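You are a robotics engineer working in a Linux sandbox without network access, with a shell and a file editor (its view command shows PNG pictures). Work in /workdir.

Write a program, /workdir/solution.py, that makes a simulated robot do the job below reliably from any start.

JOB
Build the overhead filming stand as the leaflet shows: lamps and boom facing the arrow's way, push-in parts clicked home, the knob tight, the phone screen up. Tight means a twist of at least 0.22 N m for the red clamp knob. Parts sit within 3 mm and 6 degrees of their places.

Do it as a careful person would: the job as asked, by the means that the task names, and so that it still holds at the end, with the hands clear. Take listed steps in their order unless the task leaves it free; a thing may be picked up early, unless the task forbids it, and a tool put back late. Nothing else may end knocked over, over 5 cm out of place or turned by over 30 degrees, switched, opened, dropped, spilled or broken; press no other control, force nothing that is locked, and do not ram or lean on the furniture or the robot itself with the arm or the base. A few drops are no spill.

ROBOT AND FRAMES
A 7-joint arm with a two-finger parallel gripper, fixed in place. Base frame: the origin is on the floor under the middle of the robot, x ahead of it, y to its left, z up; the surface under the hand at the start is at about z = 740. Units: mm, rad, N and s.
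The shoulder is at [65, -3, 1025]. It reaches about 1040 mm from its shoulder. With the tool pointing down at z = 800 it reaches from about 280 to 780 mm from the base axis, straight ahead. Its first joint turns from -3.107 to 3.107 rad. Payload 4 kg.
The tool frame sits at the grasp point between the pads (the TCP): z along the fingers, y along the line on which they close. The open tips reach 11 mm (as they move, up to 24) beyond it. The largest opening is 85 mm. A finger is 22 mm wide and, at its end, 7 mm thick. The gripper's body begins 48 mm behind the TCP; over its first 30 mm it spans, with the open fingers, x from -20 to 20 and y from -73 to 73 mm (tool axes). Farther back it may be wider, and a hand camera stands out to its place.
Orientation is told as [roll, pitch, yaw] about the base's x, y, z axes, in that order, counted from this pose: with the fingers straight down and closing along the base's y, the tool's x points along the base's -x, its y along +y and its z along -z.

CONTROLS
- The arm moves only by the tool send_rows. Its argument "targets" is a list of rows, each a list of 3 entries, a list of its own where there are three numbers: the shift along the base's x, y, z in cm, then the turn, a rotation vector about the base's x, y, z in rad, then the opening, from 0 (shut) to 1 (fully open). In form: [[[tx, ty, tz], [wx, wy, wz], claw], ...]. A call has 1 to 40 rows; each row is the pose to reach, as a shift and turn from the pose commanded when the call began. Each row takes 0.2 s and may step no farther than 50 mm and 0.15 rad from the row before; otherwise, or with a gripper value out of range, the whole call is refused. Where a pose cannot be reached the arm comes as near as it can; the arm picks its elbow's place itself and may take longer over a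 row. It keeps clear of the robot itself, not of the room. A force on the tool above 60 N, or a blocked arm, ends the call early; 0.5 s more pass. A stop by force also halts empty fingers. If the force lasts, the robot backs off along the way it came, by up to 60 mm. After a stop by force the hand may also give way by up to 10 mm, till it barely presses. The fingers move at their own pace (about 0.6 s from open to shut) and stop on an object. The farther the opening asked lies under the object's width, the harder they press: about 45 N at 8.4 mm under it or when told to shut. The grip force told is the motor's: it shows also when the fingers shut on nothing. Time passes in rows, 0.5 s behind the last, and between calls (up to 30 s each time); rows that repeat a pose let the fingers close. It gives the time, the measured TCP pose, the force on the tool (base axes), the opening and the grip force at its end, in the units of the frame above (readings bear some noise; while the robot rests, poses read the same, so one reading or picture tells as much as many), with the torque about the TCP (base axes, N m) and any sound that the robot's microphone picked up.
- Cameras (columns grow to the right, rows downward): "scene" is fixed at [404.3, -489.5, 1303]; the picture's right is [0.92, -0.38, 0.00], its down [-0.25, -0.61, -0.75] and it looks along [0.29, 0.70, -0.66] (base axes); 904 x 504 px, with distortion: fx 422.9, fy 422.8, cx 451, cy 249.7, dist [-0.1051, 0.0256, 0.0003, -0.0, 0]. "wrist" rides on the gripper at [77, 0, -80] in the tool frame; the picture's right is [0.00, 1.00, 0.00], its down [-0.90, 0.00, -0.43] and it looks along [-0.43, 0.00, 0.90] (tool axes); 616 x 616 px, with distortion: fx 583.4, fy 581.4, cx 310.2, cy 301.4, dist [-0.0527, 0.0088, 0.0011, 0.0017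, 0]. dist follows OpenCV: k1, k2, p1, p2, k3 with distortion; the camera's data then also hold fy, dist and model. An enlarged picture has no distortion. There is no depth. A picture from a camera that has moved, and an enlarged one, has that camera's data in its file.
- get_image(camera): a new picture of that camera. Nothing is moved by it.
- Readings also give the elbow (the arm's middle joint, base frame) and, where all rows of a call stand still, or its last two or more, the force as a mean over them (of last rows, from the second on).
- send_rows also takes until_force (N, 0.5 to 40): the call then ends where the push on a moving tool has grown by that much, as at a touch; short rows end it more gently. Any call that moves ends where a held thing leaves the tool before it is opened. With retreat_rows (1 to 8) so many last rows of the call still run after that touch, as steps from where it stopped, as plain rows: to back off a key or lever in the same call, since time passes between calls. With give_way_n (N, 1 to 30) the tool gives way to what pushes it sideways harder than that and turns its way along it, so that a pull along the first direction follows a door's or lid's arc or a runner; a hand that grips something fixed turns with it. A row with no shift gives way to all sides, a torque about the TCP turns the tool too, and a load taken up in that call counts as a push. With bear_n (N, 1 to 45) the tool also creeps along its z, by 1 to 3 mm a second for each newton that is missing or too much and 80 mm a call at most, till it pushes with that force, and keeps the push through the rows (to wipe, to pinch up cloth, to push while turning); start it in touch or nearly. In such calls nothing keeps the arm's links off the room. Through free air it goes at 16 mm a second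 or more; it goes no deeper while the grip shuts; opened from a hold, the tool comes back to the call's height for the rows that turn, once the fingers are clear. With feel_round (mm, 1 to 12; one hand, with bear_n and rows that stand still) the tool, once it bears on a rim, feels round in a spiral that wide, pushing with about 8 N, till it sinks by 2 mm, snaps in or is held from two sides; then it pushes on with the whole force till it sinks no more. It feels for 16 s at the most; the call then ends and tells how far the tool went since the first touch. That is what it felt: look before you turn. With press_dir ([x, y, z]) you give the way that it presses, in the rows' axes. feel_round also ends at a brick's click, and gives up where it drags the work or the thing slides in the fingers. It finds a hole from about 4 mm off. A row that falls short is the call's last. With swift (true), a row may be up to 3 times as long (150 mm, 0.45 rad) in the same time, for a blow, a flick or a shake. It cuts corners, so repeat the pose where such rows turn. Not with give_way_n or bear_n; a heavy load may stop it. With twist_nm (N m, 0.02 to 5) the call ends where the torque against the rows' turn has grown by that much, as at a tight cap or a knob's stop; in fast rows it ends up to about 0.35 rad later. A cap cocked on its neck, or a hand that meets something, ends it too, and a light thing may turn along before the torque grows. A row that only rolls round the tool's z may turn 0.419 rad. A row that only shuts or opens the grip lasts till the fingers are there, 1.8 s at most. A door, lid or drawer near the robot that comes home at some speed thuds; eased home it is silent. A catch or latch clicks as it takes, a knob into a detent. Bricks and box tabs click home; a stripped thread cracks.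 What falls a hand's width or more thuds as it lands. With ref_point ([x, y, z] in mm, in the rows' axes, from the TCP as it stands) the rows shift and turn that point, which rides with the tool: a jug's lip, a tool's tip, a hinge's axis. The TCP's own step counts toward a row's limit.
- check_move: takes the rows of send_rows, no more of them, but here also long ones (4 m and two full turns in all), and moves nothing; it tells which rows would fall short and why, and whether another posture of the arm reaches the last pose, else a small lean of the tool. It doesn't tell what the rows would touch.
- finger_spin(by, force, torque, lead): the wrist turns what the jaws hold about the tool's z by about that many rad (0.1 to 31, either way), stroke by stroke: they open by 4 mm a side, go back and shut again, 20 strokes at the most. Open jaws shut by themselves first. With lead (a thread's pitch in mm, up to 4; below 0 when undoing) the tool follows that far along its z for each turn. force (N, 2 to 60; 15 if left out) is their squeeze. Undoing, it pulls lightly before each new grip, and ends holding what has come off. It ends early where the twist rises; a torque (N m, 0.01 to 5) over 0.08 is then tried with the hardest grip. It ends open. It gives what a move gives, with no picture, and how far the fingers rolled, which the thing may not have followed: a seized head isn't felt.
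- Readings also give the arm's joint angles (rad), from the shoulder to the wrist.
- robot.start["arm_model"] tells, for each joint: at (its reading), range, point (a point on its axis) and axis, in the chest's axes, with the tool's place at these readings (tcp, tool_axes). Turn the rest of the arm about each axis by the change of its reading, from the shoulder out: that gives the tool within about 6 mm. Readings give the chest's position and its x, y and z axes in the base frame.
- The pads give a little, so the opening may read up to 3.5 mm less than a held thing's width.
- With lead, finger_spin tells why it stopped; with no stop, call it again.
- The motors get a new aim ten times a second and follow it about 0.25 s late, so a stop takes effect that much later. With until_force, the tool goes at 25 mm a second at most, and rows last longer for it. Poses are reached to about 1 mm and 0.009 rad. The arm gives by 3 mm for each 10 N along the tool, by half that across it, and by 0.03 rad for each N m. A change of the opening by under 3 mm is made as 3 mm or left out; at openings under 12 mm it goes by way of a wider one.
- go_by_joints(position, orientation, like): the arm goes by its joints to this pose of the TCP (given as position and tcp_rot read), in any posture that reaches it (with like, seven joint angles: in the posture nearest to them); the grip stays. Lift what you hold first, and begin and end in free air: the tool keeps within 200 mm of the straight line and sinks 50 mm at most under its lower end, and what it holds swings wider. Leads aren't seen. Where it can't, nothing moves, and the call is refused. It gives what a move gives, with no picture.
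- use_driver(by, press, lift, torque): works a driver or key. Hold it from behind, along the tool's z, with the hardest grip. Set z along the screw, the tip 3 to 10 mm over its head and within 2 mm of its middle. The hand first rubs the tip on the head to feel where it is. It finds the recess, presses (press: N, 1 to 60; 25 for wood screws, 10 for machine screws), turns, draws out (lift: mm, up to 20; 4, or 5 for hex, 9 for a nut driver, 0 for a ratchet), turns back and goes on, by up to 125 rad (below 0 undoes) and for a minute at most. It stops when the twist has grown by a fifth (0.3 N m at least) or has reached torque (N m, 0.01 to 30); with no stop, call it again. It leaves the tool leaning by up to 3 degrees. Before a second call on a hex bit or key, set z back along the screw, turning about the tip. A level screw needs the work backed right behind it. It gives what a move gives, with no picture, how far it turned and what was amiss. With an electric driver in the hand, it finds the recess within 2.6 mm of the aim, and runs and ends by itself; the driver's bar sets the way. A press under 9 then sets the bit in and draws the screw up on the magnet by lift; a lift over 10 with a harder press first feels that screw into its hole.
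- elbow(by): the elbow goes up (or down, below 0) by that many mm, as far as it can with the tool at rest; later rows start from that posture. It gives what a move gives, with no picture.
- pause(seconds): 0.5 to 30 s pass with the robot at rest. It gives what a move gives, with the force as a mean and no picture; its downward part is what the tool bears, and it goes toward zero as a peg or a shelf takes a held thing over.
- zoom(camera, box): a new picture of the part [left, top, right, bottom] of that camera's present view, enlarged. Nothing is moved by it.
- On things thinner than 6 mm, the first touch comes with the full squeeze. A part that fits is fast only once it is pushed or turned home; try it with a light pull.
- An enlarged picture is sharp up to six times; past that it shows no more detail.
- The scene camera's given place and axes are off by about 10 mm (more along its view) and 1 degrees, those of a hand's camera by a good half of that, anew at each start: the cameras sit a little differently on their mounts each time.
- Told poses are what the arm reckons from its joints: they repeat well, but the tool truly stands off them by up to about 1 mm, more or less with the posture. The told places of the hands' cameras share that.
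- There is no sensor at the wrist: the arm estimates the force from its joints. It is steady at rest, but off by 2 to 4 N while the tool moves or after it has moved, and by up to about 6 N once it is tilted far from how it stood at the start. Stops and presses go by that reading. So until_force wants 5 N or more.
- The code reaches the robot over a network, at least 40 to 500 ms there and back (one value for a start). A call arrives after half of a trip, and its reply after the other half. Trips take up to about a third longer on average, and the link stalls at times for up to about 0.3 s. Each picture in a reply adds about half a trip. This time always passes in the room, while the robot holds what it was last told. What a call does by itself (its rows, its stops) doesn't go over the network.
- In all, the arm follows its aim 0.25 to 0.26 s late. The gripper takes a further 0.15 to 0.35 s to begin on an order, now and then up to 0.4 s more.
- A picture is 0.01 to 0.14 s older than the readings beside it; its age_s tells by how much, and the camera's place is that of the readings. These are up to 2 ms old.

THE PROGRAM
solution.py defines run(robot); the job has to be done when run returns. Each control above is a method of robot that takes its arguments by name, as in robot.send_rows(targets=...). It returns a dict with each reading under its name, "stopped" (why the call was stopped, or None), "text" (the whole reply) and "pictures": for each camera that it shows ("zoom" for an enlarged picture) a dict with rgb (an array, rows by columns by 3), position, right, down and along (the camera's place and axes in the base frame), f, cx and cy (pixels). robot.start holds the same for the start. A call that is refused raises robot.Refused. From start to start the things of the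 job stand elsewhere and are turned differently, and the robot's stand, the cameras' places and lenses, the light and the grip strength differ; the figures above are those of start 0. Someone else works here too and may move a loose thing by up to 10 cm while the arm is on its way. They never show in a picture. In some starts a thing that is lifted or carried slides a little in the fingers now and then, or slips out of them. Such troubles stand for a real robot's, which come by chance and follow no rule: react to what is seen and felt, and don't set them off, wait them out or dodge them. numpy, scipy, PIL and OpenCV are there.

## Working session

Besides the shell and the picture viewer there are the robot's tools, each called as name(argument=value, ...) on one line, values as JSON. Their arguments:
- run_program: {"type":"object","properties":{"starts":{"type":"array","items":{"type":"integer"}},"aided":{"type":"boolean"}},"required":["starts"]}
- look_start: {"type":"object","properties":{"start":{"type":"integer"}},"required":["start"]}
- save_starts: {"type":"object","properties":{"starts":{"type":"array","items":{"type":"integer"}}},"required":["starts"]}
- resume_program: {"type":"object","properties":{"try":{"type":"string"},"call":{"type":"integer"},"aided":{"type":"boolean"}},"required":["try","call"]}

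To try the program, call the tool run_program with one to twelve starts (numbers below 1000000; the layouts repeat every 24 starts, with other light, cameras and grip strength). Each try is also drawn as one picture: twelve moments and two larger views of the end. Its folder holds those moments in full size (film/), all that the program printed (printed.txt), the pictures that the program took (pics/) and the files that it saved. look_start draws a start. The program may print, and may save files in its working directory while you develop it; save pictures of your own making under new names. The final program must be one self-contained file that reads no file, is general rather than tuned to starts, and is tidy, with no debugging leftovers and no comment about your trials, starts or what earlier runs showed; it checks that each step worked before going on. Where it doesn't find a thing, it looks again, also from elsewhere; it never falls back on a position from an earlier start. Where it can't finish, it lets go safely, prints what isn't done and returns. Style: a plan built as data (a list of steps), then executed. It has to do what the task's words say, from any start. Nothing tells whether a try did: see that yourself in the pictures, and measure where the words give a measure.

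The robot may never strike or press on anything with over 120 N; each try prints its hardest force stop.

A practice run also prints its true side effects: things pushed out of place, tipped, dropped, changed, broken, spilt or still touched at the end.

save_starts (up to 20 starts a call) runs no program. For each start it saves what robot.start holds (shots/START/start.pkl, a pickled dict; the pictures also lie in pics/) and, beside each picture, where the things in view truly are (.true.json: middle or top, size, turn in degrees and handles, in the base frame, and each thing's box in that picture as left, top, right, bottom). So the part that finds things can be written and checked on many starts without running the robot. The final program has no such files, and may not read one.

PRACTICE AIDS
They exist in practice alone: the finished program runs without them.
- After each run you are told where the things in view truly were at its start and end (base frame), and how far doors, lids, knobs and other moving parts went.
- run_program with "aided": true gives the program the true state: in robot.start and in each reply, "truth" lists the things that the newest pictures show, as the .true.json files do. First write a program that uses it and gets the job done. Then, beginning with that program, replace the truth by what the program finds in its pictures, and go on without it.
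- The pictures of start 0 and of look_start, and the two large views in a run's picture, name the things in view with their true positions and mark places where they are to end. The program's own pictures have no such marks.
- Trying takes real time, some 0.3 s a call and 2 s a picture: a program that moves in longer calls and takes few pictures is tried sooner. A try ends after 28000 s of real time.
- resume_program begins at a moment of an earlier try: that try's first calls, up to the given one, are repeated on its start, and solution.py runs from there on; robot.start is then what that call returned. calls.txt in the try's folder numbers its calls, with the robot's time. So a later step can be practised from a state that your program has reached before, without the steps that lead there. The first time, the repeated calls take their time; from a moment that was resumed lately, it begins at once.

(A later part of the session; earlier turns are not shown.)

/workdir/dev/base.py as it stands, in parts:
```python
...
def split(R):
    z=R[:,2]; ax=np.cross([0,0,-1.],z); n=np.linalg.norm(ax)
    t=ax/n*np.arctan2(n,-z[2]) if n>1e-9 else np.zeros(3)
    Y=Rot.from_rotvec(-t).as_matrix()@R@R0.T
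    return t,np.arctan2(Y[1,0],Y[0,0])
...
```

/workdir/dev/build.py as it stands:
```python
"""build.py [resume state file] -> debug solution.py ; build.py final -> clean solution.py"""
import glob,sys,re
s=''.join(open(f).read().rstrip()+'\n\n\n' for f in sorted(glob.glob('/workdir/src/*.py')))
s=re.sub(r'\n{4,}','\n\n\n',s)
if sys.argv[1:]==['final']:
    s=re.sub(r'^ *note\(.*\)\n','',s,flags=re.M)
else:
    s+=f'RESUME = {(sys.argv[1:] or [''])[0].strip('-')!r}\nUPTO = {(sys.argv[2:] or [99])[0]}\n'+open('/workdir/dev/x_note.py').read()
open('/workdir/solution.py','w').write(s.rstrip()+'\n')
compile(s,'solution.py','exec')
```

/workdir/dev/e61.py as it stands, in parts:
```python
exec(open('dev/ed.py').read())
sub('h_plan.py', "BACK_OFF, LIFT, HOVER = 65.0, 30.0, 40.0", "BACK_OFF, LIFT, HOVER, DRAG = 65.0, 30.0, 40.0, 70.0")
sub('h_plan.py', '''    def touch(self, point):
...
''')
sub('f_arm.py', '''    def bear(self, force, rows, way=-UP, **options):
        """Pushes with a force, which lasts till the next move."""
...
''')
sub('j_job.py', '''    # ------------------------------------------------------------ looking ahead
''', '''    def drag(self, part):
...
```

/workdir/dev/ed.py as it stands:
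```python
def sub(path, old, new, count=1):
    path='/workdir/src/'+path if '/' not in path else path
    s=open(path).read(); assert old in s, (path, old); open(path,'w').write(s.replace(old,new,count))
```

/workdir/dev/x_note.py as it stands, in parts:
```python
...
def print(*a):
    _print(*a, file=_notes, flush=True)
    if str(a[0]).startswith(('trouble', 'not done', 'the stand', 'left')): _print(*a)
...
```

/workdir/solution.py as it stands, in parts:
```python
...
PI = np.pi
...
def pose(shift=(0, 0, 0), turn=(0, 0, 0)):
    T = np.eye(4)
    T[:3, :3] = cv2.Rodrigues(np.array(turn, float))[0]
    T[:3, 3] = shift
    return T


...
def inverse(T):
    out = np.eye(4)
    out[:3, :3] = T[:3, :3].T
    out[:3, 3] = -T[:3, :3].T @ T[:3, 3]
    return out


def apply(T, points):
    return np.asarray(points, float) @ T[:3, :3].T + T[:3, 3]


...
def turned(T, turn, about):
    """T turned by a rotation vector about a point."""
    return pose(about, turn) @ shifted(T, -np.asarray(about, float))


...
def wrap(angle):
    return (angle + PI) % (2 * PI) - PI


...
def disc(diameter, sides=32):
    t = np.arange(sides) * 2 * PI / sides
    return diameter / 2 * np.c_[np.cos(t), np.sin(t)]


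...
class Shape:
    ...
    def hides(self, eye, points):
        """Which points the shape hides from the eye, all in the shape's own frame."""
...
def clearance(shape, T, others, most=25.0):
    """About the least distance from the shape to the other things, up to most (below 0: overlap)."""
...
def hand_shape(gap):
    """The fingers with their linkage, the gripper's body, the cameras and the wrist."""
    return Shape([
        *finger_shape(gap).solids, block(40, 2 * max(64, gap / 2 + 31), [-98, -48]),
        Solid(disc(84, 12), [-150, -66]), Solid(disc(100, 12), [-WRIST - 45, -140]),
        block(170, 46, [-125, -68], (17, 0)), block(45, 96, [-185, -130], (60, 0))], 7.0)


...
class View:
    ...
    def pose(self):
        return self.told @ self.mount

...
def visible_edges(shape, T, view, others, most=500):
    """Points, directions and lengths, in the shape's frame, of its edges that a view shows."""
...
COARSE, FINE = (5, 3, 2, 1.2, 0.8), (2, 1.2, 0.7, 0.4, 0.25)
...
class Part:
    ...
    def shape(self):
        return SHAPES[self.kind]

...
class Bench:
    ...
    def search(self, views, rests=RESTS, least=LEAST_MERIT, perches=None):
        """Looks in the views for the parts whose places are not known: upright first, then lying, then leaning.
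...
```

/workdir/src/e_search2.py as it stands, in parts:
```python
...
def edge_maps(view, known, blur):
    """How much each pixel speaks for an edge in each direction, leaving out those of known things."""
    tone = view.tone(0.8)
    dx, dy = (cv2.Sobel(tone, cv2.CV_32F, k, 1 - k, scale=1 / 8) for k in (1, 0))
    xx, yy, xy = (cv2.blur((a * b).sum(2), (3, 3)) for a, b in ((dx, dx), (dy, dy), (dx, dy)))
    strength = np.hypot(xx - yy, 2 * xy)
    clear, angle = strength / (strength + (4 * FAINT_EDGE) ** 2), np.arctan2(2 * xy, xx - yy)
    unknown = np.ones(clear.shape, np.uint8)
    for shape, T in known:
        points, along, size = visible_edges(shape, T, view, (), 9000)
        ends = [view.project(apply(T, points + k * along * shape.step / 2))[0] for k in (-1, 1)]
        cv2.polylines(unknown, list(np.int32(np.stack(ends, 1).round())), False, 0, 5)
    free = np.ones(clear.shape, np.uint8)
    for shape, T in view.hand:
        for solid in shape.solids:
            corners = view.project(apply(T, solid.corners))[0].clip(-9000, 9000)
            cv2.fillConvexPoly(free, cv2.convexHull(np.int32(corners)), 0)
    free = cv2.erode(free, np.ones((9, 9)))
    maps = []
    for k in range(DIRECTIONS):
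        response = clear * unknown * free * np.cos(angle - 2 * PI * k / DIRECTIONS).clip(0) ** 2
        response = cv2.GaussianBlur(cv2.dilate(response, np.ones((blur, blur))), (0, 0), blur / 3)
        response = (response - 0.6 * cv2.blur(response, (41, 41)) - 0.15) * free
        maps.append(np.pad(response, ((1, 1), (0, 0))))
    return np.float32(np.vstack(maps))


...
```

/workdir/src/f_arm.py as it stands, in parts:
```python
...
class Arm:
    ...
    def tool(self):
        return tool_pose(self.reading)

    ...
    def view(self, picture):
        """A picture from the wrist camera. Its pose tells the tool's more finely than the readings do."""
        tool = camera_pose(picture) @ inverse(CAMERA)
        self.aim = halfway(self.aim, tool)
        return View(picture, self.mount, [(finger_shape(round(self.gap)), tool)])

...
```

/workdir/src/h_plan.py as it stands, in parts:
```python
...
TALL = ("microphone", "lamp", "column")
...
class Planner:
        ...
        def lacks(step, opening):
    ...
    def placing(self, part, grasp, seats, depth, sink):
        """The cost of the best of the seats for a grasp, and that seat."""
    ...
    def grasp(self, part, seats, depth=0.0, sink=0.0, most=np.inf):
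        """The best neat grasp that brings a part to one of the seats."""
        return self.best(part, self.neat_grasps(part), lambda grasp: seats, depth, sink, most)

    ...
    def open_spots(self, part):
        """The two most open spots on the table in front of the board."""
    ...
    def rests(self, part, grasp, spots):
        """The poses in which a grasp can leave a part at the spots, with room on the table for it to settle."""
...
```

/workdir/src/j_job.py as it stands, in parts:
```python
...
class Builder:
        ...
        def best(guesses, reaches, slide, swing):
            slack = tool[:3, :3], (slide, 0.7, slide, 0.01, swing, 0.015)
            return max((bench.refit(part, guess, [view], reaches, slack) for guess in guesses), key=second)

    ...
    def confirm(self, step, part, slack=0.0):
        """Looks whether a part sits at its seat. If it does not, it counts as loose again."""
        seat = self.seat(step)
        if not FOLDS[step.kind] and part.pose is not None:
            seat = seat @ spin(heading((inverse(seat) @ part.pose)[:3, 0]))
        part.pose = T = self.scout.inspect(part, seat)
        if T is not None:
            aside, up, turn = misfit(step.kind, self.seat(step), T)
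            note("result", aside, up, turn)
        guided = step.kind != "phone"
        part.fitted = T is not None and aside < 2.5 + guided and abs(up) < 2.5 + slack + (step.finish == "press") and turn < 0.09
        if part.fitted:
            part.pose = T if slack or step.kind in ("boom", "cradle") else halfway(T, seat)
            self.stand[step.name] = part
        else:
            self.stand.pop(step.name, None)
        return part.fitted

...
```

```bash
cd /workdir; cat > dev/lint.py <<'E'
import ast,re,collections
src=open('/workdir/solution.py').read()
tree=ast.parse(src)
loads=collections.Counter()
for n in ast.walk(tree):
    if isinstance(n,ast.Name) and isinstance(n.ctx,ast.Load): loads[n.id]+=1
    if isinstance(n,ast.Attribute) and isinstance(n.ctx,ast.Load): loads[n.attr]+=1
for n in ast.walk(tree):
    if isinstance(n,(ast.FunctionDef,ast.ClassDef)) and not loads[n.name] and not n.name.startswith('__'): print('unused def',n.name,n.lineno)
    if isinstance(n,ast.Attribute) and isinstance(n.ctx,ast.Store) and not loads[n.attr]: print('unused attr',n.attr,n.lineno)
    if isinstance(n,(ast.Import,ast.ImportFrom)):
        for a in n.names:
            if not loads[(a.asname or a.name).split('.')[0]]: print('unused import',a.name)
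for n in tree.body:
    if isinstance(n,ast.Assign):
        for t in ast.walk(n):
            if isinstance(t,ast.Name) and isinstance(t.ctx,ast.Store) and not loads[t.id]: print('unused global',t.id,t.lineno)
for f in ast.walk(tree):
    if isinstance(f,ast.FunctionDef):
        l={n.id for n in ast.walk(f) if isinstance(n,ast.Name) and isinstance(n.ctx,ast.Load)}
        for n in ast.walk(f):
            if isinstance(n,ast.Name) and isinstance(n.ctx,ast.Store) and n.id not in l and n.id!='_': print('unused local',f.name,n.id,n.lineno)
        for a in f.args.args:
            if a.arg not in l and a.arg!='self': print('unused arg',f.name,a.arg)
import builtins
defined={n.id for n in ast.walk(tree) if isinstance(n,ast.Name) and isinstance(n.ctx,ast.Store)}|{n.name for n in ast.walk(tree) if isinstance(n,(ast.FunctionDef,ast.ClassDef))}|{n.arg for n in ast.walk(tree) if isinstance(n,ast.arg)}|set(dir(builtins))|{(a.asname or a.name).split('.')[0] for n in ast.walk(tree) if isinstance(n,(ast.Import,ast.ImportFrom)) for a in n.names}|{n.name for n in ast.walk(tree) if isinstance(n,ast.ExceptHandler)}
print('undefined',{n.id for n in ast.walk(tree) if isinstance(n,ast.Name)}-defined)
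for i,l in enumerate(src.split('\n'),1):
    if len(l)>125: print('long',i,len(l))
    if re.search(r'\b(trial|start \d|tried|earlier run|debug|TODO)\b',l): print('word',i,l)
E
python3 dev/lint.py; sed -n '/def neat_grasps/,/def rough_grasps/p' solution.py; cat dev/x_note.py
```

```text
unused def press 1954
unused def screw 1988
unused local edge_maps size 723
undefined set()
word 24     """An attempt went wrong; the step may be tried again."""
long 902 128
long 1340 126
long 1383 129
long 1455 128
long 1788 126
long 1789 139
long 2026 129
long 2062 135
    def neat_grasps(self, part):
        """Grasps that hold a part squarely, as fitting it asks."""
        rise = part.pose[2, :3]
        for hold in HOLDS[part.kind]:
            tilts = TILTS[(np.abs(TILTS) >= hold.tilts[0]) & (np.abs(TILTS) <= hold.tilts[1])]
            for yaw, tilt, up in itertools.product(hold.yaws, tilts, hold.rises):
                grip = hold.grip(yaw, tilt)
                grip = shifted(grip, up * (rise - (rise @ grip[:3, 1]) * grip[:3, 1]))
                cost = hold.cost + abs(tilt + 0.18 * (part.kind in TALL)) + 0.06 * up
                end_hidden = part.kind in TALL and 0.15 < tilt < 1.15
                yield Grasp(hold, grip, grip, cost + 0.7 * end_hidden)

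    def rough_grasps(self, part, count, dice):
import pickle as _pickle, os as _os, traceback as _tb
from PIL import Image as _Image
np.set_printoptions(precision=2, suppress=True, linewidth=170)
_n = [0, 0]
_O = {}
_notes = open('notes.txt', 'w'); _print = print
def print(*a):
    _print(*a, file=_notes, flush=True)
    if str(a[0]).startswith(('trouble', 'not done', 'the stand', 'left')): _print(*a)
import time as _time
_T = {}; _t0 = _time.time(); _log = open('log.txt', 'w')
def _show(T): return f"{T[:3,3]} rpy {Rotation.from_matrix(T[:3,:3]).as_euler('xyz',degrees=True).round(1)}"
def _pack(views): return [(v.K, v.told, v.hand[0][1], v.gap, cv2.imencode('.jpg', v.rgb, [1, 95])[1]) for v in views]
def _state():
    b, arm = _O['bench'], _O['arm']
    return dict(board=b.board, leaflet=b.leaflet, mount=arm.mount, parts=[(p.kind, p.pose, p.fitted) for p in b.parts], aim=arm.aim, gap=arm.gap, opening=arm.opening, snaps=arm.snaps, pops=arm.pops)
def note(what, *a):
    if a and isinstance(a[0], Part) and len(a) == 4:
        part, T, worth, views = a
        _n[0] += 1
        was = T if part.pose is None else part.pose
        print(f"  [{_n[0]}] {what} {part.kind} m {worth:.2f} d {T[:3,3]-was[:3,3]} {np.degrees(turn_between(was,T)).round(1)} at {_show(T)}")
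        ims = []
        for v in views:
            im = v.rgb.copy()
            p = visible_edges(part.shape, T, v, _O['bench'].things(part), 500)[0]
            for q in v.project(apply(T, p))[0]:
                cv2.circle(im, tuple(int(x) for x in np.round(q * 16)), 10, (0, 255, 0), -1, cv2.LINE_AA, 4)
            ims.append(im)
        _Image.fromarray(np.hstack(ims)).save(f"n{_n[0]:03d}_{what.replace(' ','_')}_{part.kind}.jpg", quality=85)
        _pickle.dump(dict(_state(), what=what, kind=part.kind, T=T, prior=part.pose, index=_O['bench'].parts.index(part) if part in _O['bench'].parts else None, views=_pack(views)), open(f"n{_n[0]:03d}.pkl", "wb"))
    elif a and isinstance(a[0], Bench):
        print(' ', what, '; '.join(f"{p.kind[:4]} " + ('MISSING' if p.pose is None else f"{p.middle.round().astype(int)} t{np.degrees(np.arccos(min(1,p.pose[2,2]))):.0f}") for p in a[0].parts if not p.fitted))
    elif what == 'STEP':
        B = _O['builder']
        print(f"STEP {a[0]} {PLAN[a[0]].name} after call {_n[1]} t {B.arm.reading['t']} wall {_time.time()-_t0:.0f} cpu {_time.process_time():.0f}", {k: round(v) for k, v in _T.items()})
        _pickle.dump(dict(_state(), step=a[0], call=_n[1], stand={k: B.bench.parts.index(p) for k, p in B.stand.items()}, shoulder=B.arm.shoulder,
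                          lens=(B.arm.lens.K, B.arm.lens.rgb.shape)), open(f"state{a[0]}.pkl", "wb"))
    else:
        print(" ", what, *[f"cost {x.cost:.2f} w {x.hold.width} skew {x.skew:.2f} open {x.opening} grip {_show(x.grip @ DOWN)}" if isinstance(x, Grasp) else round(float(x), 2) if isinstance(x, float) else x for x in a])
def _keep(cls, name):
    old = cls.__init__
    def init(self, *a): _O[name] = self; old(self, *a)
    cls.__init__ = init
_keep(Arm, 'arm'); _keep(Bench, 'bench'); _keep(Builder, 'builder')
_view = Arm.view
def _view2(self, picture):
    v = _view(self, picture); v.gap = self.gap; return v
Arm.view = _view2
_search = Bench.search
def _search2(self, views, *a):
    _n[0] += 1
    _pickle.dump(dict(_state(), what='search', views=_pack(views)), open(f"n{_n[0]:03d}.pkl", "wb"))
    print(f"  [{_n[0]}] search for", [p.kind for p in self.missing()], 'in', len(views), 'views')
    return _search(self, views, *a)
Bench.search = _search2
class _Spy:
    def __init__(self, robot): self._r = robot
    def __getattr__(self, name):
        f = getattr(self._r, name)
        if name in ('start', 'Refused'): return f
        def call(**k):
            t0 = _time.time(); r = f(**k); _n[1] += 1; _T[name] = _T.get(name, 0) + _time.time() - t0
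            if name == 'send_rows':
                _log.write(f"{_n[1]} t {r['t']} rows {len(k['targets'])} p {r['position']} rot {r['tcp_rot']} F {r['wrist_force']} M {r['ft_torque']} gap {r['finger_gap']} q {r['joint angles']} stop {r['stopped']}\n"); _log.flush()
            opts = {a: b for a, b in k.items() if a not in ('targets', 'press_dir')}
            if name == 'send_rows':
                extra = [l for l in r['text'].split('\n') if not any(l.startswith(x) for x in ('t:', 'position', 'tcp_rot', 'wrist_force', 'ft_torque', 'finger_gap', 'grip_force', 'joint', 'elbow', 'chest', 'mean'))]
                if 'bear_n' in opts or extra:
                    print(f"      > {_n[1]} t {r['t']} {opts} F {r['wrist_force']} Mz {r['ft_torque'][2]} gap {r['finger_gap']} p {r['position']}", ' | '.join(extra).replace("the commanded pose now lies on the row's line, as far along as the tool got", '').replace('the force on the tool changed by as much as was asked', 'force')[:260])
            return r
        return call
_run = run
def run(robot):
    robot = _Spy(robot)
    if not RESUME:
        del PLAN[UPTO:]
        return _run(robot)
    d = _pickle.load(open(RESUME, 'rb')); _n[1] = d['call']
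    arm = Arm.__new__(Arm); _O['arm'] = arm
    arm.robot, arm.reading, arm.aim, arm.opening, arm.mount, arm.snaps, arm.pops, arm.shoulder = robot, robot.start, d['aim'], d['opening'], d['mount'], d.get('snaps', d.get('clicks')), d.get('pops', 0), d['shoulder']
    arm.load = arm.grip = None; arm.width = 0
    K, size = d['lens']
    arm.lens = View(dict(f=K[0,0], fy=K[1,1], cx=K[0,2], cy=K[1,2], rgb=np.zeros(size, np.uint8), position=[0,0,0], right=[1,0,0], down=[0,1,0], along=[0,0,1]))
    b = Bench(d['board']); b.leaflet = d['leaflet']
    for p, (k, T, f) in zip(b.parts, d['parts']): p.pose, p.fitted = T, f
    sc = Scout.__new__(Scout); sc.arm, sc.bench, sc.planner = arm, b, Planner(arm, b)
    B = Builder(sc); B.stand = {k: b.parts[i] for k, i in d['stand'].items()}
    print('left', [s.name for s in B.build(PLAN[d['step']:UPTO])]); B.withdraw()
```

```bash
cd /workdir; for n in 902 1340 1383 1455 1788 1789 2026 2062; do sed -n ${n}p solution.py; done; cat dev/ed.py; tail -50 solution.py
```

```text
                        orientation=[0, 0, float(wrap(bearing + roll + PI))], like=[bearing, 0.3, 0, 1.4, 0, 1.45, float(roll)])
        """Two functions of a step away from a square grasp and an opening: the grasp with its bite, and the room it lacks."""
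                if all(clearance(hand_shape(round(gap)), T, [(part.shape, part.pose)], 3) > 2.5 - (grasp.skew > 0) for T in way):
        """A pose in which one finger of the open hand rests on a low part, and a shift that draws it into the open; or None."""
        swung = best([turned(T, by * tool[:3, 1], tool[:3, 3]) for by in (0, 0.12, -0.12, 0.3, -0.3)], (4, 3, *FINE), 3, 0.15)
        end_hidden = part.kind in TALL and part.shape.hides(apply(inverse(T), view.pose[:3, 3]), 8.2 * np.c_[disc(2, 8), np.ones(8)]).all()
        part.fitted = T is not None and aside < 2.5 + guided and abs(up) < 2.5 + slack + (step.finish == "press") and turn < 0.09
            seat = self.planner.placing(part, self.grasp, self.planner.rests(part, self.grasp, self.planner.open_spots(part)), 0, 0)[1]
def sub(path, old, new, count=1):
    path='/workdir/src/'+path if '/' not in path else path
    s=open(path).read(); assert old in s, (path, old); open(path,'w').write(s.replace(old,new,count))
        arm.line(backed(arm.aim, BACK_OFF), until_force=15)
        arm.open_to(OPEN)
        if part and not part.fitted:
            part.pose = None
        part = part or next((lost for lost in self.bench.missing() if lost.kind == step.kind), None)
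        if part and part.kind == step.kind:
            self.confirm(step, part, step.short + 2)
        if self.bench.missing():
            self.scout.seek(place, self.perches(step))

    def attempt(self, action, *arguments):
        try:
            action(*arguments)
            return True
        except (Trouble, ValueError, cv2.error, self.arm.robot.Refused) as trouble:
            print(f"trouble: {trouble}")
            return False

    def build(self, steps):
        """Works through the steps; gives those that are not done."""
        for k, step in enumerate(steps):
            for _ in range(ATTEMPTS):
                if self.attempt(self.perform, steps[k:]):
                    break
                if not any(self.attempt(self.recover, step) for _ in range(3)):
                    return steps[k:]
            else:
                return steps[k:]
        return []

    def withdraw(self):
        """Sets down what the hand may still hold, right where it is, and takes the hand away."""
        arm = self.arm
        if arm.load:
            arm.width = 0
            arm.line(shifted(arm.aim, -300 * UP), until_force=7)
            self.let_go()
        arm.open_to(OPEN)
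        self.planner.go(self.planner.vantage(apply(self.bench.foot.pose, (0, 0, 100)), 450, -0.3, 0.5))


def run(robot):
    left = PLAN
    try:
        builder = Builder(Scout(Arm(robot)))
        left = builder.build(PLAN)
        builder.withdraw()
    except (Trouble, robot.Refused) as trouble:
        print(f"trouble: {trouble}")
    print("not done: " + ", ".join(step.name for step in left) if left else "the stand is built")
```

```bash
cd /workdir; python3 - <<'E'
exec(open('dev/ed.py').read())
sub('e_search2.py',"points, along, size = visible_edges(shape, T, view, (), 9000)","points, along, _ = visible_edges(shape, T, view, (), 9000)")
sub('f_arm.py',"""orientation=[0, 0, float(wrap(bearing + roll + PI))], like=[bearing, 0.3, 0, 1.4, 0, 1.45, float(roll)])""",
"""orientation=[0, 0, float(wrap(bearing + roll + PI))],
                        like=[bearing, 0.3, 0, 1.4, 0, 1.45, float(roll)])""")
sub('h_plan.py','''"""Two functions of a step away from a square grasp and an opening: the grasp with its bite, and the room it lacks."""''',
'''"""Two functions of a step off a square grasp and an opening: the grasp with its bite, and the room it lacks."""''')
sub('h_plan.py',"""                if all(clearance(hand_shape(round(gap)), T, [(part.shape, part.pose)], 3) > 2.5 - (grasp.skew > 0) for T in way):
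""","""                room = min(clearance(hand_shape(round(gap)), T, [(part.shape, part.pose)], 3) for T in way)
                if room > 2.5 - (grasp.skew > 0):
""")
sub('h_plan.py','''"""A pose in which one finger of the open hand rests on a low part, and a shift that draws it into the open; or None."""''',
'''"""A pose in which one finger rests on a low part, and a shift that draws it into the open; or None."""''')
sub('j_job.py',"""        swung = best([turned(T, by * tool[:3, 1], tool[:3, 3]) for by in (0, 0.12, -0.12, 0.3, -0.3)], (4, 3, *FINE), 3, 0.15)
        end_hidden = part.kind in TALL and part.shape.hides(apply(inverse(T), view.pose[:3, 3]), 8.2 * np.c_[disc(2, 8), np.ones(8)]).all()
""","""        swings = [turned(T, by * tool[:3, 1], tool[:3, 3]) for by in (0, 0.12, -0.12, 0.3, -0.3)]
        swung = best(swings, (4, 3, *FINE), 3, 0.15)
        round_peg = 8.2 * np.c_[disc(2, 8), np.ones(8)]
        end_hidden = part.kind in TALL and part.shape.hides(apply(inverse(T), view.pose[:3, 3]), round_peg).all()
""")
sub('j_job.py',"""        guided = step.kind != "phone"
        part.fitted = T is not None and aside < 2.5 + guided and abs(up) < 2.5 + slack + (step.finish == "press") and turn < 0.09
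""","""        guided, pressed = step.kind != "phone", step.finish == "press"
        part.fitted = T is not None and aside < 2.5 + guided and abs(up) < 2.5 + slack + pressed and turn < 0.09
""")
sub('j_job.py',"""            seat = self.planner.placing(part, self.grasp, self.planner.rests(part, self.grasp, self.planner.open_spots(part)), 0, 0)[1]
""","""            rests = self.planner.rests(part, self.grasp, self.planner.open_spots(part))
            seat = self.planner.placing(part, self.grasp, rests, 0, 0)[1]
""")
sub('j_job.py',"except (Trouble, robot.Refused) as trouble:","except (Trouble, ValueError, cv2.error, robot.Refused) as trouble:")
E
sed -i 's/round_peg/ring/g' src/j_job.py
python3 dev/build.py final; python3 dev/lint.py; mkdir -p old/src_035; cp src/* old/src_035/; cp solution.py old/final_035.py; md5sum solution.py
```

```text
unused def press 1958
unused def screw 1992
undefined set()
word 24     """An attempt went wrong; the step may be tried again."""
091af4bc46ee3bbe25479f2bc75ecea7  solution.py
```

run_program(starts=[109,110,111,112,113,114,115,116,117,118,119,120])

```text
start 109: the program ran to its end; ended at 1081 s after 486 calls; force stops 0; side effects: none; picture: runs/035_start109/film.png
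truly, at the start (base frame, mm): steel counterweight middle [566.0, 111.0, 756.0], turned 119.0 degrees; steel counterweight middle [492.0, 163.0, 747.0], turned -90.0 degrees; wooden boom middle [762.0, -194.0, 776.0], turned 89.0 degrees; red phone middle [605.0, -335.0, 762.0], turned -90.0 degrees; small fill lamp middle [713.0, 216.0, 795.0], turned -113.0 degrees; small fill lamp middle [785.0, 305.0, 786.0], turned -29.0 degrees; small microphone middle [667.0, 145.0, 791.0], turned 67.0 degrees; square column middle [735.0, 10.0, 833.0], turned -35.0 degrees; red clamp knob middle [583.0, 206.0, 756.0], turned -164.0 degrees; yellow phone cradle middle [599.0, -170.0, 761.0], turned 132.0 degrees; blue iron foot middle [625.0, -7.0, 769.0], turned -90.0 degrees; filming stand parts board middle [645.0, -45.0, 756.0], turned -90.0 degrees
truly, at the end (base frame, mm): steel counterweight middle [625.0, 51.0, 943.0], turned 132.0 degrees; steel counterweight middle [625.0, 51.0, 929.0], turned -78.0 degrees; wooden boom middle [624.0, -38.0, 929.0], turned -90.0 degrees; red phone middle [624.0, -119.0, 931.0], turned -91.0 degrees; small fill lamp middle [670.0, -50.0, 808.0], turned -89.0 degrees; small fill lamp middle [580.0, -50.0, 808.0], turned -90.0 degrees; small microphone middle [582.0, 34.0, 804.0], turned 72.0 degrees; square column middle [625.0, -15.0, 845.0], turned 0.0 degrees; red clamp knob middle [625.0, -15.0, 929.0], turned -71.0 degrees; yellow phone cradle middle [624.0, -118.0, 922.0], turned 90.0 degrees; blue iron foot middle [625.0, -6.0, 769.0], turned -90.0 degrees
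trouble: the fingers closed to 0.0 mm on the knob
the stand is built

start 110: the program ran to its end; ended at 889 s after 437 calls; force stops 0; side effects: none; picture: runs/035_start110/film.png
truly, at the start (base frame, mm): steel counterweight middle [526.0, 133.0, 756.0], turned 83.0 degrees; steel counterweight middle [456.0, 206.0, 753.0], turned -2.0 degrees; wooden boom middle [690.0, -254.0, 776.0], turned -90.0 degrees; red phone middle [555.0, -335.0, 762.0], turned -90.0 degrees; small fill lamp middle [699.0, 213.0, 795.0], turned 65.0 degrees; small fill lamp middle [670.0, 255.0, 796.0], turned -90.0 degrees; small microphone middle [713.0, -13.0, 791.0], turned -74.0 degrees; square column middle [613.0, -157.0, 833.0], turned 28.0 degrees; red clamp knob middle [585.0, 195.0, 756.0], turned -90.0 degrees; yellow phone cradle middle [461.0, -182.0, 760.0], turned -89.0 degrees
truly, at the end (base frame, mm): steel counterweight middle [575.0, 51.0, 929.0], turned 78.0 degrees; steel counterweight middle [575.0, 51.0, 943.0], turned 5.0 degrees; wooden boom middle [575.0, -39.0, 929.0], turned -90.0 degrees; red phone middle [574.0, -119.0, 931.0], turned -91.0 degrees; small fill lamp middle [530.0, -50.0, 808.0], turned -90.0 degrees; small fill lamp middle [620.0, -51.0, 808.0], turned -90.0 degrees; small microphone middle [532.0, 34.0, 804.0], turned -86.0 degrees; square column middle [575.0, -15.0, 845.0], turned 0.0 degrees; red clamp knob middle [575.0, -15.0, 929.0], turned -13.0 degrees; yellow phone cradle middle [574.0, -119.0, 922.0], turned -90.0 degrees; blue iron foot middle [575.0, -7.0, 769.0], turned -90.0 degrees
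the stand is built

start 111: the program ran to its end; ended at 1069 s after 555 calls; force stops 0; side effects: none; picture: runs/035_start111/film.png
truly, at the start (base frame, mm): steel counterweight middle [580.0, 100.0, 756.0], turned 144.0 degrees; steel counterweight middle [556.0, 174.0, 756.0], turned 174.0 degrees; wooden boom middle [695.0, -166.0, 776.0], turned -165.0 degrees; red phone middle [605.0, -335.0, 762.0], turned -90.0 degrees; small fill lamp middle [688.0, 196.0, 795.0], turned 180.0 degrees; small fill lamp middle [787.0, 265.0, 786.0], turned -5.0 degrees; small microphone middle [758.0, 53.0, 791.0], turned -98.0 degrees; square column middle [742.0, -51.0, 833.0], turned 173.0 degrees; red clamp knob middle [627.0, 190.0, 756.0], turned 158.0 degrees; yellow phone cradle middle [482.0, -203.0, 752.0], turned -157.0 degrees; blue iron foot middle [625.0, -7.0, 769.0], turned -90.0 degrees; filming stand parts board middle [645.0, -45.0, 756.0], turned -90.0 degrees
truly, at the end (base frame, mm): steel counterweight middle [625.0, 51.0, 943.0], turned 146.0 degrees; steel counterweight middle [626.0, 51.0, 929.0], turned 179.0 degrees; wooden boom middle [625.0, -39.0, 929.0], turned -90.0 degrees; red phone middle [624.0, -119.0, 931.0], turned -90.0 degrees; small fill lamp middle [670.0, -51.0, 808.0], turned -90.0 degrees; small fill lamp middle [580.0, -51.0, 808.0], turned -90.0 degrees; small microphone middle [583.0, 33.0, 804.0], turned -88.0 degrees; square column middle [625.0, -15.0, 845.0], turned 90.0 degrees; red clamp knob middle [625.0, -15.0, 929.0], turned -124.0 degrees; yellow phone cradle middle [624.0, -119.0, 922.0], turned -90.0 degrees; blue iron foot middle [625.0, -7.0, 769.0], turned -90.0 degrees
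trouble: the boom slipped
trouble: the weight slipped
trouble: the weight slipped
the stand is built

start 112: the program ran to its end; ended at 1065 s after 528 calls; force stops 0; side effects: none; picture: runs/035_start112/film.png
truly, at the start (base frame, mm): steel counterweight middle [575.0, 39.0, 756.0], turned 179.0 degrees; steel counterweight middle [359.0, 286.0, 747.0], turned -180.0 degrees; wooden boom middle [706.0, -93.0, 776.0], turned 73.0 degrees; red phone middle [555.0, -185.0, 762.0], turned -90.0 degrees; small fill lamp middle [699.0, 449.0, 795.0], turned -26.0 degrees; small fill lamp middle [616.0, 347.0, 795.0], turned -125.0 degrees; small microphone middle [701.0, 162.0, 791.0], turned -166.0 degrees; square column middle [711.0, 96.0, 833.0], turned 35.0 degrees; red clamp knob middle [533.0, 334.0, 756.0], turned 5.0 degrees; yellow phone cradle middle [555.0, -80.0, 762.0], turned -90.0 degrees; filming stand parts board middle [595.0, 105.0, 756.0], turned -90.0 degrees; blue iron foot middle [575.0, 143.0, 769.0], turned -90.0 degrees
truly, at the end (base frame, mm): steel counterweight middle [576.0, 201.0, 943.0], turned 161.0 degrees; steel counterweight middle [577.0, 201.0, 929.0], turned -171.0 degrees; wooden boom middle [576.0, 111.0, 929.0], turned -90.0 degrees; red phone middle [576.0, 31.0, 931.0], turned -90.0 degrees; small fill lamp middle [530.0, 99.0, 808.0], turned -90.0 degrees; small fill lamp middle [620.0, 99.0, 808.0], turned -91.0 degrees; small microphone middle [533.0, 183.0, 804.0], turned -174.0 degrees; square column middle [576.0, 135.0, 845.0], turned 90.0 degrees; red clamp knob middle [576.0, 135.0, 929.0], turned 81.0 degrees; yellow phone cradle middle [576.0, 31.0, 922.0], turned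 -90.0 degrees; blue iron foot middle [576.0, 143.0, 769.0], turned -90.0 degrees
trouble: the column slipped
trouble: the knob is not in its place
the stand is built

start 113: the program ran to its end; ended at 923 s after 451 calls; force stops 0; side effects: none; picture: runs/035_start113/film.png
truly, at the start (base frame, mm): steel counterweight middle [513.0, 197.0, 756.0], turned 127.0 degrees; steel counterweight middle [445.0, 218.0, 747.0], turned -119.0 degrees; wooden boom middle [690.0, -204.0, 776.0], turned -90.0 degrees; red phone middle [555.0, -285.0, 762.0], turned -90.0 degrees; small fill lamp middle [691.0, 371.0, 786.0], turned 161.0 degrees; small fill lamp middle [737.0, 366.0, 786.0], turned 27.0 degrees; small microphone middle [691.0, 130.0, 791.0], turned 173.0 degrees; square column middle [736.0, -33.0, 824.0], turned 175.0 degrees; red clamp knob middle [543.0, 258.0, 756.0], turned 176.0 degrees; yellow phone cradle middle [570.0, -126.0, 761.0], turned -179.0 degrees
truly, at the end (base frame, mm): steel counterweight middle [576.0, 101.0, 943.0], turned 125.0 degrees; steel counterweight middle [576.0, 101.0, 929.0], turned -123.0 degrees; wooden boom middle [575.0, 11.0, 929.0], turned -90.0 degrees; red phone middle [574.0, -68.0, 931.0], turned -90.0 degrees; small fill lamp middle [620.0, -1.0, 808.0], turned -90.0 degrees; small fill lamp middle [530.0, -1.0, 808.0], turned -90.0 degrees; small microphone middle [532.0, 83.0, 804.0], turned -179.0 degrees; square column middle [575.0, 35.0, 845.0], turned 180.0 degrees; red clamp knob middle [575.0, 35.0, 929.0], turned -100.0 degrees; yellow phone cradle middle [574.0, -69.0, 922.0], turned -90.0 degrees; blue iron foot middle [575.0, 43.0, 769.0], turned -90.0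 degrees
the stand is built

start 114: the program ran to its end; ended at 1039 s after 476 calls; force stops 0; side effects: none; picture: runs/035_start114/film.png
truly, at the start (base frame, mm): steel counterweight middle [360.0, 291.0, 747.0], turned -132.0 degrees; steel counterweight middle [495.0, 274.0, 756.0], turned 30.0 degrees; wooden boom middle [690.0, -204.0, 776.0], turned -90.0 degrees; red phone middle [555.0, -285.0, 762.0], turned -90.0 degrees; small fill lamp middle [691.0, 236.0, 795.0], turned 164.0 degrees; small fill lamp middle [684.0, 336.0, 795.0], turned 128.0 degrees; small microphone middle [636.0, 164.0, 791.0], turned -92.0 degrees; square column middle [696.0, 53.0, 833.0], turned -158.0 degrees; red clamp knob middle [585.0, 245.0, 756.0], turned -90.0 degrees; yellow phone cradle middle [550.0, -113.0, 761.0], turned 93.0 degrees
truly, at the end (base frame, mm): steel counterweight middle [575.0, 102.0, 943.0], turned -120.0 degrees; steel counterweight middle [576.0, 101.0, 929.0], turned 25.0 degrees; wooden boom middle [575.0, 12.0, 929.0], turned -90.0 degrees; red phone middle [575.0, -69.0, 931.0], turned -90.0 degrees; small fill lamp middle [621.0, -1.0, 808.0], turned -90.0 degrees; small fill lamp middle [531.0, 0.0, 808.0], turned -90.0 degrees; small microphone middle [533.0, 84.0, 804.0], turned -77.0 degrees; square column middle [576.0, 36.0, 845.0], turned 180.0 degrees; red clamp knob middle [576.0, 36.0, 929.0], turned -9.0 degrees; yellow phone cradle middle [575.0, -68.0, 922.0], turned 90.0 degrees; blue iron foot middle [576.0, 44.0, 769.0], turned -90.0 degrees
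trouble: the fingers closed to 0.0 mm on the weight
the stand is built

start 115: the program ran to its end; ended at 875 s after 430 calls; force stops 0; side effects: none; picture: runs/035_start115/film.png
truly, at the start (base frame, mm): steel counterweight middle [394.0, 195.0, 747.0], turned -48.0 degrees; steel counterweight middle [510.0, 196.0, 756.0], turned 139.0 degrees; wooden boom middle [683.0, -167.0, 776.0], turned -91.0 degrees; red phone middle [555.0, -285.0, 762.0], turned -90.0 degrees; small fill lamp middle [670.0, 240.0, 796.0], turned -90.0 degrees; small fill lamp middle [739.0, 340.0, 786.0], turned -131.0 degrees; small microphone middle [734.0, 138.0, 782.0], turned 82.0 degrees; square column middle [684.0, 27.0, 833.0], turned -110.0 degrees; red clamp knob middle [564.0, 266.0, 756.0], turned -112.0 degrees; yellow phone cradle middle [535.0, -101.0, 761.0], turned -85.0 degrees
truly, at the end (base frame, mm): steel counterweight middle [575.0, 101.0, 943.0], turned -57.0 degrees; steel counterweight middle [575.0, 101.0, 929.0], turned 151.0 degrees; wooden boom middle [574.0, 11.0, 929.0], turned -91.0 degrees; red phone middle [573.0, -69.0, 931.0], turned -90.0 degrees; small fill lamp middle [620.0, -1.0, 808.0], turned -90.0 degrees; small fill lamp middle [530.0, 0.0, 808.0], turned -90.0 degrees; small microphone middle [532.0, 84.0, 804.0], turned 71.0 degrees; square column middle [575.0, 35.0, 845.0], turned -90.0 degrees; red clamp knob middle [575.0, 35.0, 929.0], turned -35.0 degrees; yellow phone cradle middle [574.0, -69.0, 922.0], turned 90.0 degrees; blue iron foot middle [575.0, 43.0, 769.0], turned -90.0 degrees
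the stand is built

start 116: the program ran to its end; ended at 908 s after 424 calls; force stops 0; side effects: none; picture: runs/035_start116/film.png
truly, at the start (base frame, mm): steel counterweight middle [472.0, 96.0, 756.0], turned -34.0 degrees; steel counterweight middle [440.0, 171.0, 747.0], turned 23.0 degrees; wooden boom middle [711.0, -221.0, 776.0], turned 105.0 degrees; red phone middle [555.0, -335.0, 762.0], turned -90.0 degrees; small fill lamp middle [670.0, 190.0, 796.0], turned -90.0 degrees; small fill lamp middle [713.0, 235.0, 795.0], turned -110.0 degrees; small microphone middle [694.0, 71.0, 791.0], turned 23.0 degrees; square column middle [599.0, -151.0, 833.0], turned -117.0 degrees; red clamp knob middle [554.0, 102.0, 756.0], turned -172.0 degrees; yellow phone cradle middle [441.0, -167.0, 752.0], turned -164.0 degrees; blue iron foot middle [575.0, -7.0, 769.0], turned -90.0 degrees; filming stand parts board middle [595.0, -45.0, 756.0], turned -90.0 degrees; filming stand leaflet middle [874.0, -74.0, 873.0], turned -92.0 degrees
truly, at the end (base frame, mm): steel counterweight middle [576.0, 51.0, 929.0], turned -28.0 degrees; steel counterweight middle [576.0, 52.0, 943.0], turned 20.0 degrees; wooden boom middle [576.0, -38.0, 929.0], turned -90.0 degrees; red phone middle [576.0, -118.0, 931.0], turned -90.0 degrees; small fill lamp middle [621.0, -50.0, 808.0], turned -90.0 degrees; small fill lamp middle [531.0, -50.0, 808.0], turned -91.0 degrees; small microphone middle [533.0, 34.0, 804.0], turned 33.0 degrees; square column middle [576.0, -14.0, 845.0], turned -90.0 degrees; red clamp knob middle [576.0, -14.0, 929.0], turned -94.0 degrees; yellow phone cradle middle [576.0, -118.0, 922.0], turned -90.0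 degrees; blue iron foot middle [576.0, -6.0, 769.0], turned -90.0 degrees
the stand is built

start 117: the program ran to its end; ended at 1024 s after 514 calls; force stops 0; side effects: none; picture: runs/035_start117/film.png
truly, at the start (base frame, mm): steel counterweight middle [569.0, 265.0, 756.0], turned 61.0 degrees; steel counterweight middle [473.0, 137.0, 756.0], turned 145.0 degrees; wooden boom middle [702.0, -136.0, 776.0], turned -82.0 degrees; red phone middle [555.0, -285.0, 762.0], turned -90.0 degrees; small fill lamp middle [639.0, 253.0, 795.0], turned 56.0 degrees; small fill lamp middle [706.0, 274.0, 795.0], turned -135.0 degrees; small microphone middle [629.0, 203.0, 791.0], turned -4.0 degrees; square column middle [721.0, 46.0, 833.0], turned -55.0 degrees; red clamp knob middle [407.0, 226.0, 747.0], turned -74.0 degrees; yellow phone cradle middle [520.0, -106.0, 761.0], turned 23.0 degrees
truly, at the end (base frame, mm): steel counterweight middle [575.0, 101.0, 929.0], turned 58.0 degrees; steel counterweight middle [576.0, 101.0, 943.0], turned 139.0 degrees; wooden boom middle [575.0, 11.0, 929.0], turned -91.0 degrees; red phone middle [574.0, -68.0, 931.0], turned -91.0 degrees; small fill lamp middle [530.0, -1.0, 808.0], turned -90.0 degrees; small fill lamp middle [620.0, -1.0, 808.0], turned -90.0 degrees; small microphone middle [532.0, 83.0, 804.0], turned 8.0 degrees; square column middle [575.0, 35.0, 845.0], turned -90.0 degrees; red clamp knob middle [575.0, 35.0, 929.0], turned 20.0 degrees; yellow phone cradle middle [574.0, -69.0, 922.0], turned 89.0 degrees; blue iron foot middle [575.0, 43.0, 769.0], turned -90.0 degrees
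trouble: the fingers closed to 0.0 mm on the weight
the stand is built

start 118: the program ran to its end; ended at 823 s after 442 calls; force stops 0; side effects: none; picture: runs/035_start118/film.png
truly, at the start (base frame, mm): steel counterweight middle [494.0, 88.0, 756.0], turned 13.0 degrees; steel counterweight middle [596.0, 148.0, 756.0], turned 176.0 degrees; wooden boom middle [690.0, -304.0, 776.0], turned -90.0 degrees; red phone middle [555.0, -385.0, 762.0], turned -90.0 degrees; small fill lamp middle [722.0, 163.0, 795.0], turned -24.0 degrees; small fill lamp middle [668.0, 171.0, 795.0], turned -105.0 degrees; small microphone middle [730.0, 88.0, 782.0], turned 11.0 degrees; square column middle [697.0, -150.0, 833.0], turned 94.0 degrees; red clamp knob middle [451.0, 147.0, 752.0], turned 9.0 degrees; yellow phone cradle middle [525.0, -229.0, 761.0], turned -129.0 degrees; blue iron foot middle [575.0, -57.0, 769.0], turned -90.0 degrees; filming stand parts board middle [595.0, -95.0, 756.0], turned -90.0 degrees
truly, at the end (base frame, mm): steel counterweight middle [576.0, 1.0, 929.0], turned 14.0 degrees; steel counterweight middle [576.0, 1.0, 943.0], turned 177.0 degrees; wooden boom middle [575.0, -89.0, 929.0], turned -90.0 degrees; red phone middle [575.0, -169.0, 931.0], turned -91.0 degrees; small fill lamp middle [531.0, -101.0, 808.0], turned -90.0 degrees; small fill lamp middle [621.0, -101.0, 808.0], turned -90.0 degrees; small microphone middle [533.0, -17.0, 804.0], turned 12.0 degrees; square column middle [576.0, -65.0, 845.0], turned 90.0 degrees; red clamp knob middle [576.0, -65.0, 929.0], turned 85.0 degrees; yellow phone cradle middle [575.0, -169.0, 922.0], turned -91.0 degrees; blue iron foot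 middle [576.0, -57.0, 769.0], turned -90.0 degrees
the stand is built

start 119: the program ran to its end; ended at 1043 s after 467 calls; force stops 0; side effects: none; picture: runs/035_start119/film.png
truly, at the start (base frame, mm): steel counterweight middle [585.0, -32.0, 756.0], turned -101.0 degrees; steel counterweight middle [388.0, 310.0, 747.0], turned 55.0 degrees; wooden boom middle [740.0, -154.0, 776.0], turned -90.0 degrees; red phone middle [605.0, -235.0, 762.0], turned -90.0 degrees; small fill lamp middle [657.0, 291.0, 795.0], turned 21.0 degrees; small fill lamp middle [764.0, 391.0, 795.0], turned -171.0 degrees; small microphone middle [718.0, 117.0, 791.0], turned 13.0 degrees; square column middle [674.0, 216.0, 833.0], turned -42.0 degrees; red clamp knob middle [580.0, 315.0, 756.0], turned -140.0 degrees; yellow phone cradle middle [498.0, -112.0, 756.0], turned -167.0 degrees
truly, at the end (base frame, mm): steel counterweight middle [626.0, 151.0, 929.0], turned -109.0 degrees; steel counterweight middle [626.0, 151.0, 943.0], turned 66.0 degrees; wooden boom middle [626.0, 62.0, 929.0], turned -90.0 degrees; red phone middle [626.0, -18.0, 931.0], turned -90.0 degrees; small fill lamp middle [671.0, 50.0, 808.0], turned -90.0 degrees; small fill lamp middle [581.0, 50.0, 808.0], turned -90.0 degrees; small microphone middle [583.0, 134.0, 804.0], turned 21.0 degrees; square column middle [626.0, 85.0, 845.0], turned 0.0 degrees; red clamp knob middle [626.0, 86.0, 929.0], turned -64.0 degrees; yellow phone cradle middle [626.0, -18.0, 922.0], turned -90.0 degrees; blue iron foot middle [626.0, 94.0, 769.0], turned -90.0 degrees
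the stand is built

start 120: the program ran to its end; ended at 1084 s after 465 calls; force stops 0; side effects: none; picture: runs/035_start120/film.png
truly, at the start (base frame, mm): steel counterweight middle [332.0, 153.0, 747.0], turned -160.0 degrees; steel counterweight middle [509.0, 234.0, 756.0], turned -91.0 degrees; wooden boom middle [721.0, -9.0, 776.0], turned 99.0 degrees; red phone middle [555.0, -235.0, 762.0], turned -90.0 degrees; small fill lamp middle [740.0, 416.0, 786.0], turned -15.0 degrees; small fill lamp middle [941.0, 284.0, 750.0], turned -1.0 degrees; small microphone middle [689.0, 189.0, 791.0], turned -54.0 degrees; square column middle [640.0, 247.0, 833.0], turned 60.0 degrees; red clamp knob middle [522.0, 325.0, 756.0], turned -1.0 degrees; yellow phone cradle middle [449.0, -73.0, 752.0], turned 54.0 degrees; blue iron foot middle [575.0, 93.0, 769.0], turned -90.0 degrees; filming stand parts board middle [595.0, 55.0, 756.0], turned -90.0 degrees; filming stand leaflet middle [865.0, 55.0, 873.0], turned -90.0 degrees
truly, at the end (base frame, mm): steel counterweight middle [575.0, 152.0, 943.0], turned -173.0 degrees; steel counterweight middle [575.0, 153.0, 929.0], turned -90.0 degrees; wooden boom middle [575.0, 62.0, 929.0], turned -90.0 degrees; red phone middle [575.0, -18.0, 931.0], turned -91.0 degrees; small fill lamp middle [620.0, 50.0, 808.0], turned -90.0 degrees; small fill lamp middle [530.0, 50.0, 808.0], turned -90.0 degrees; small microphone middle [532.0, 134.0, 804.0], turned -49.0 degrees; square column middle [575.0, 86.0, 845.0], turned 90.0 degrees; red clamp knob middle [575.0, 86.0, 929.0], turned 85.0 degrees; yellow phone cradle middle [574.0, -18.0, 922.0], turned 89.0 degrees;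 blue iron foot middle [575.0, 94.0, 769.0], turned -90.0 degrees
the stand is built
```

```bash
cd /workdir; ls runs/035_start112 | head -20; ls runs/035_start112/pics | wc -l; sed -n '1,12p' runs/035_start112/calls.txt | cut -c1-250; grep -n -i -E "stop|heard|twist" runs/035_start112/calls.txt | cut -c1-220 | head -80
```

```text
calls.txt
film
film.png
pics
printed.txt
solution.py
266
1 1.0 s send_rows
2 3.4 s send_rows
3 3.5 s get_image
4 5.1 s send_rows
5 5.2 s zoom
6 8.8 s send_rows
7 8.9 s zoom
8 12.9 s send_rows
9 13.0 s zoom
10 17.1 s send_rows
11 17.1 s zoom
12 20.2 s send_rows
```

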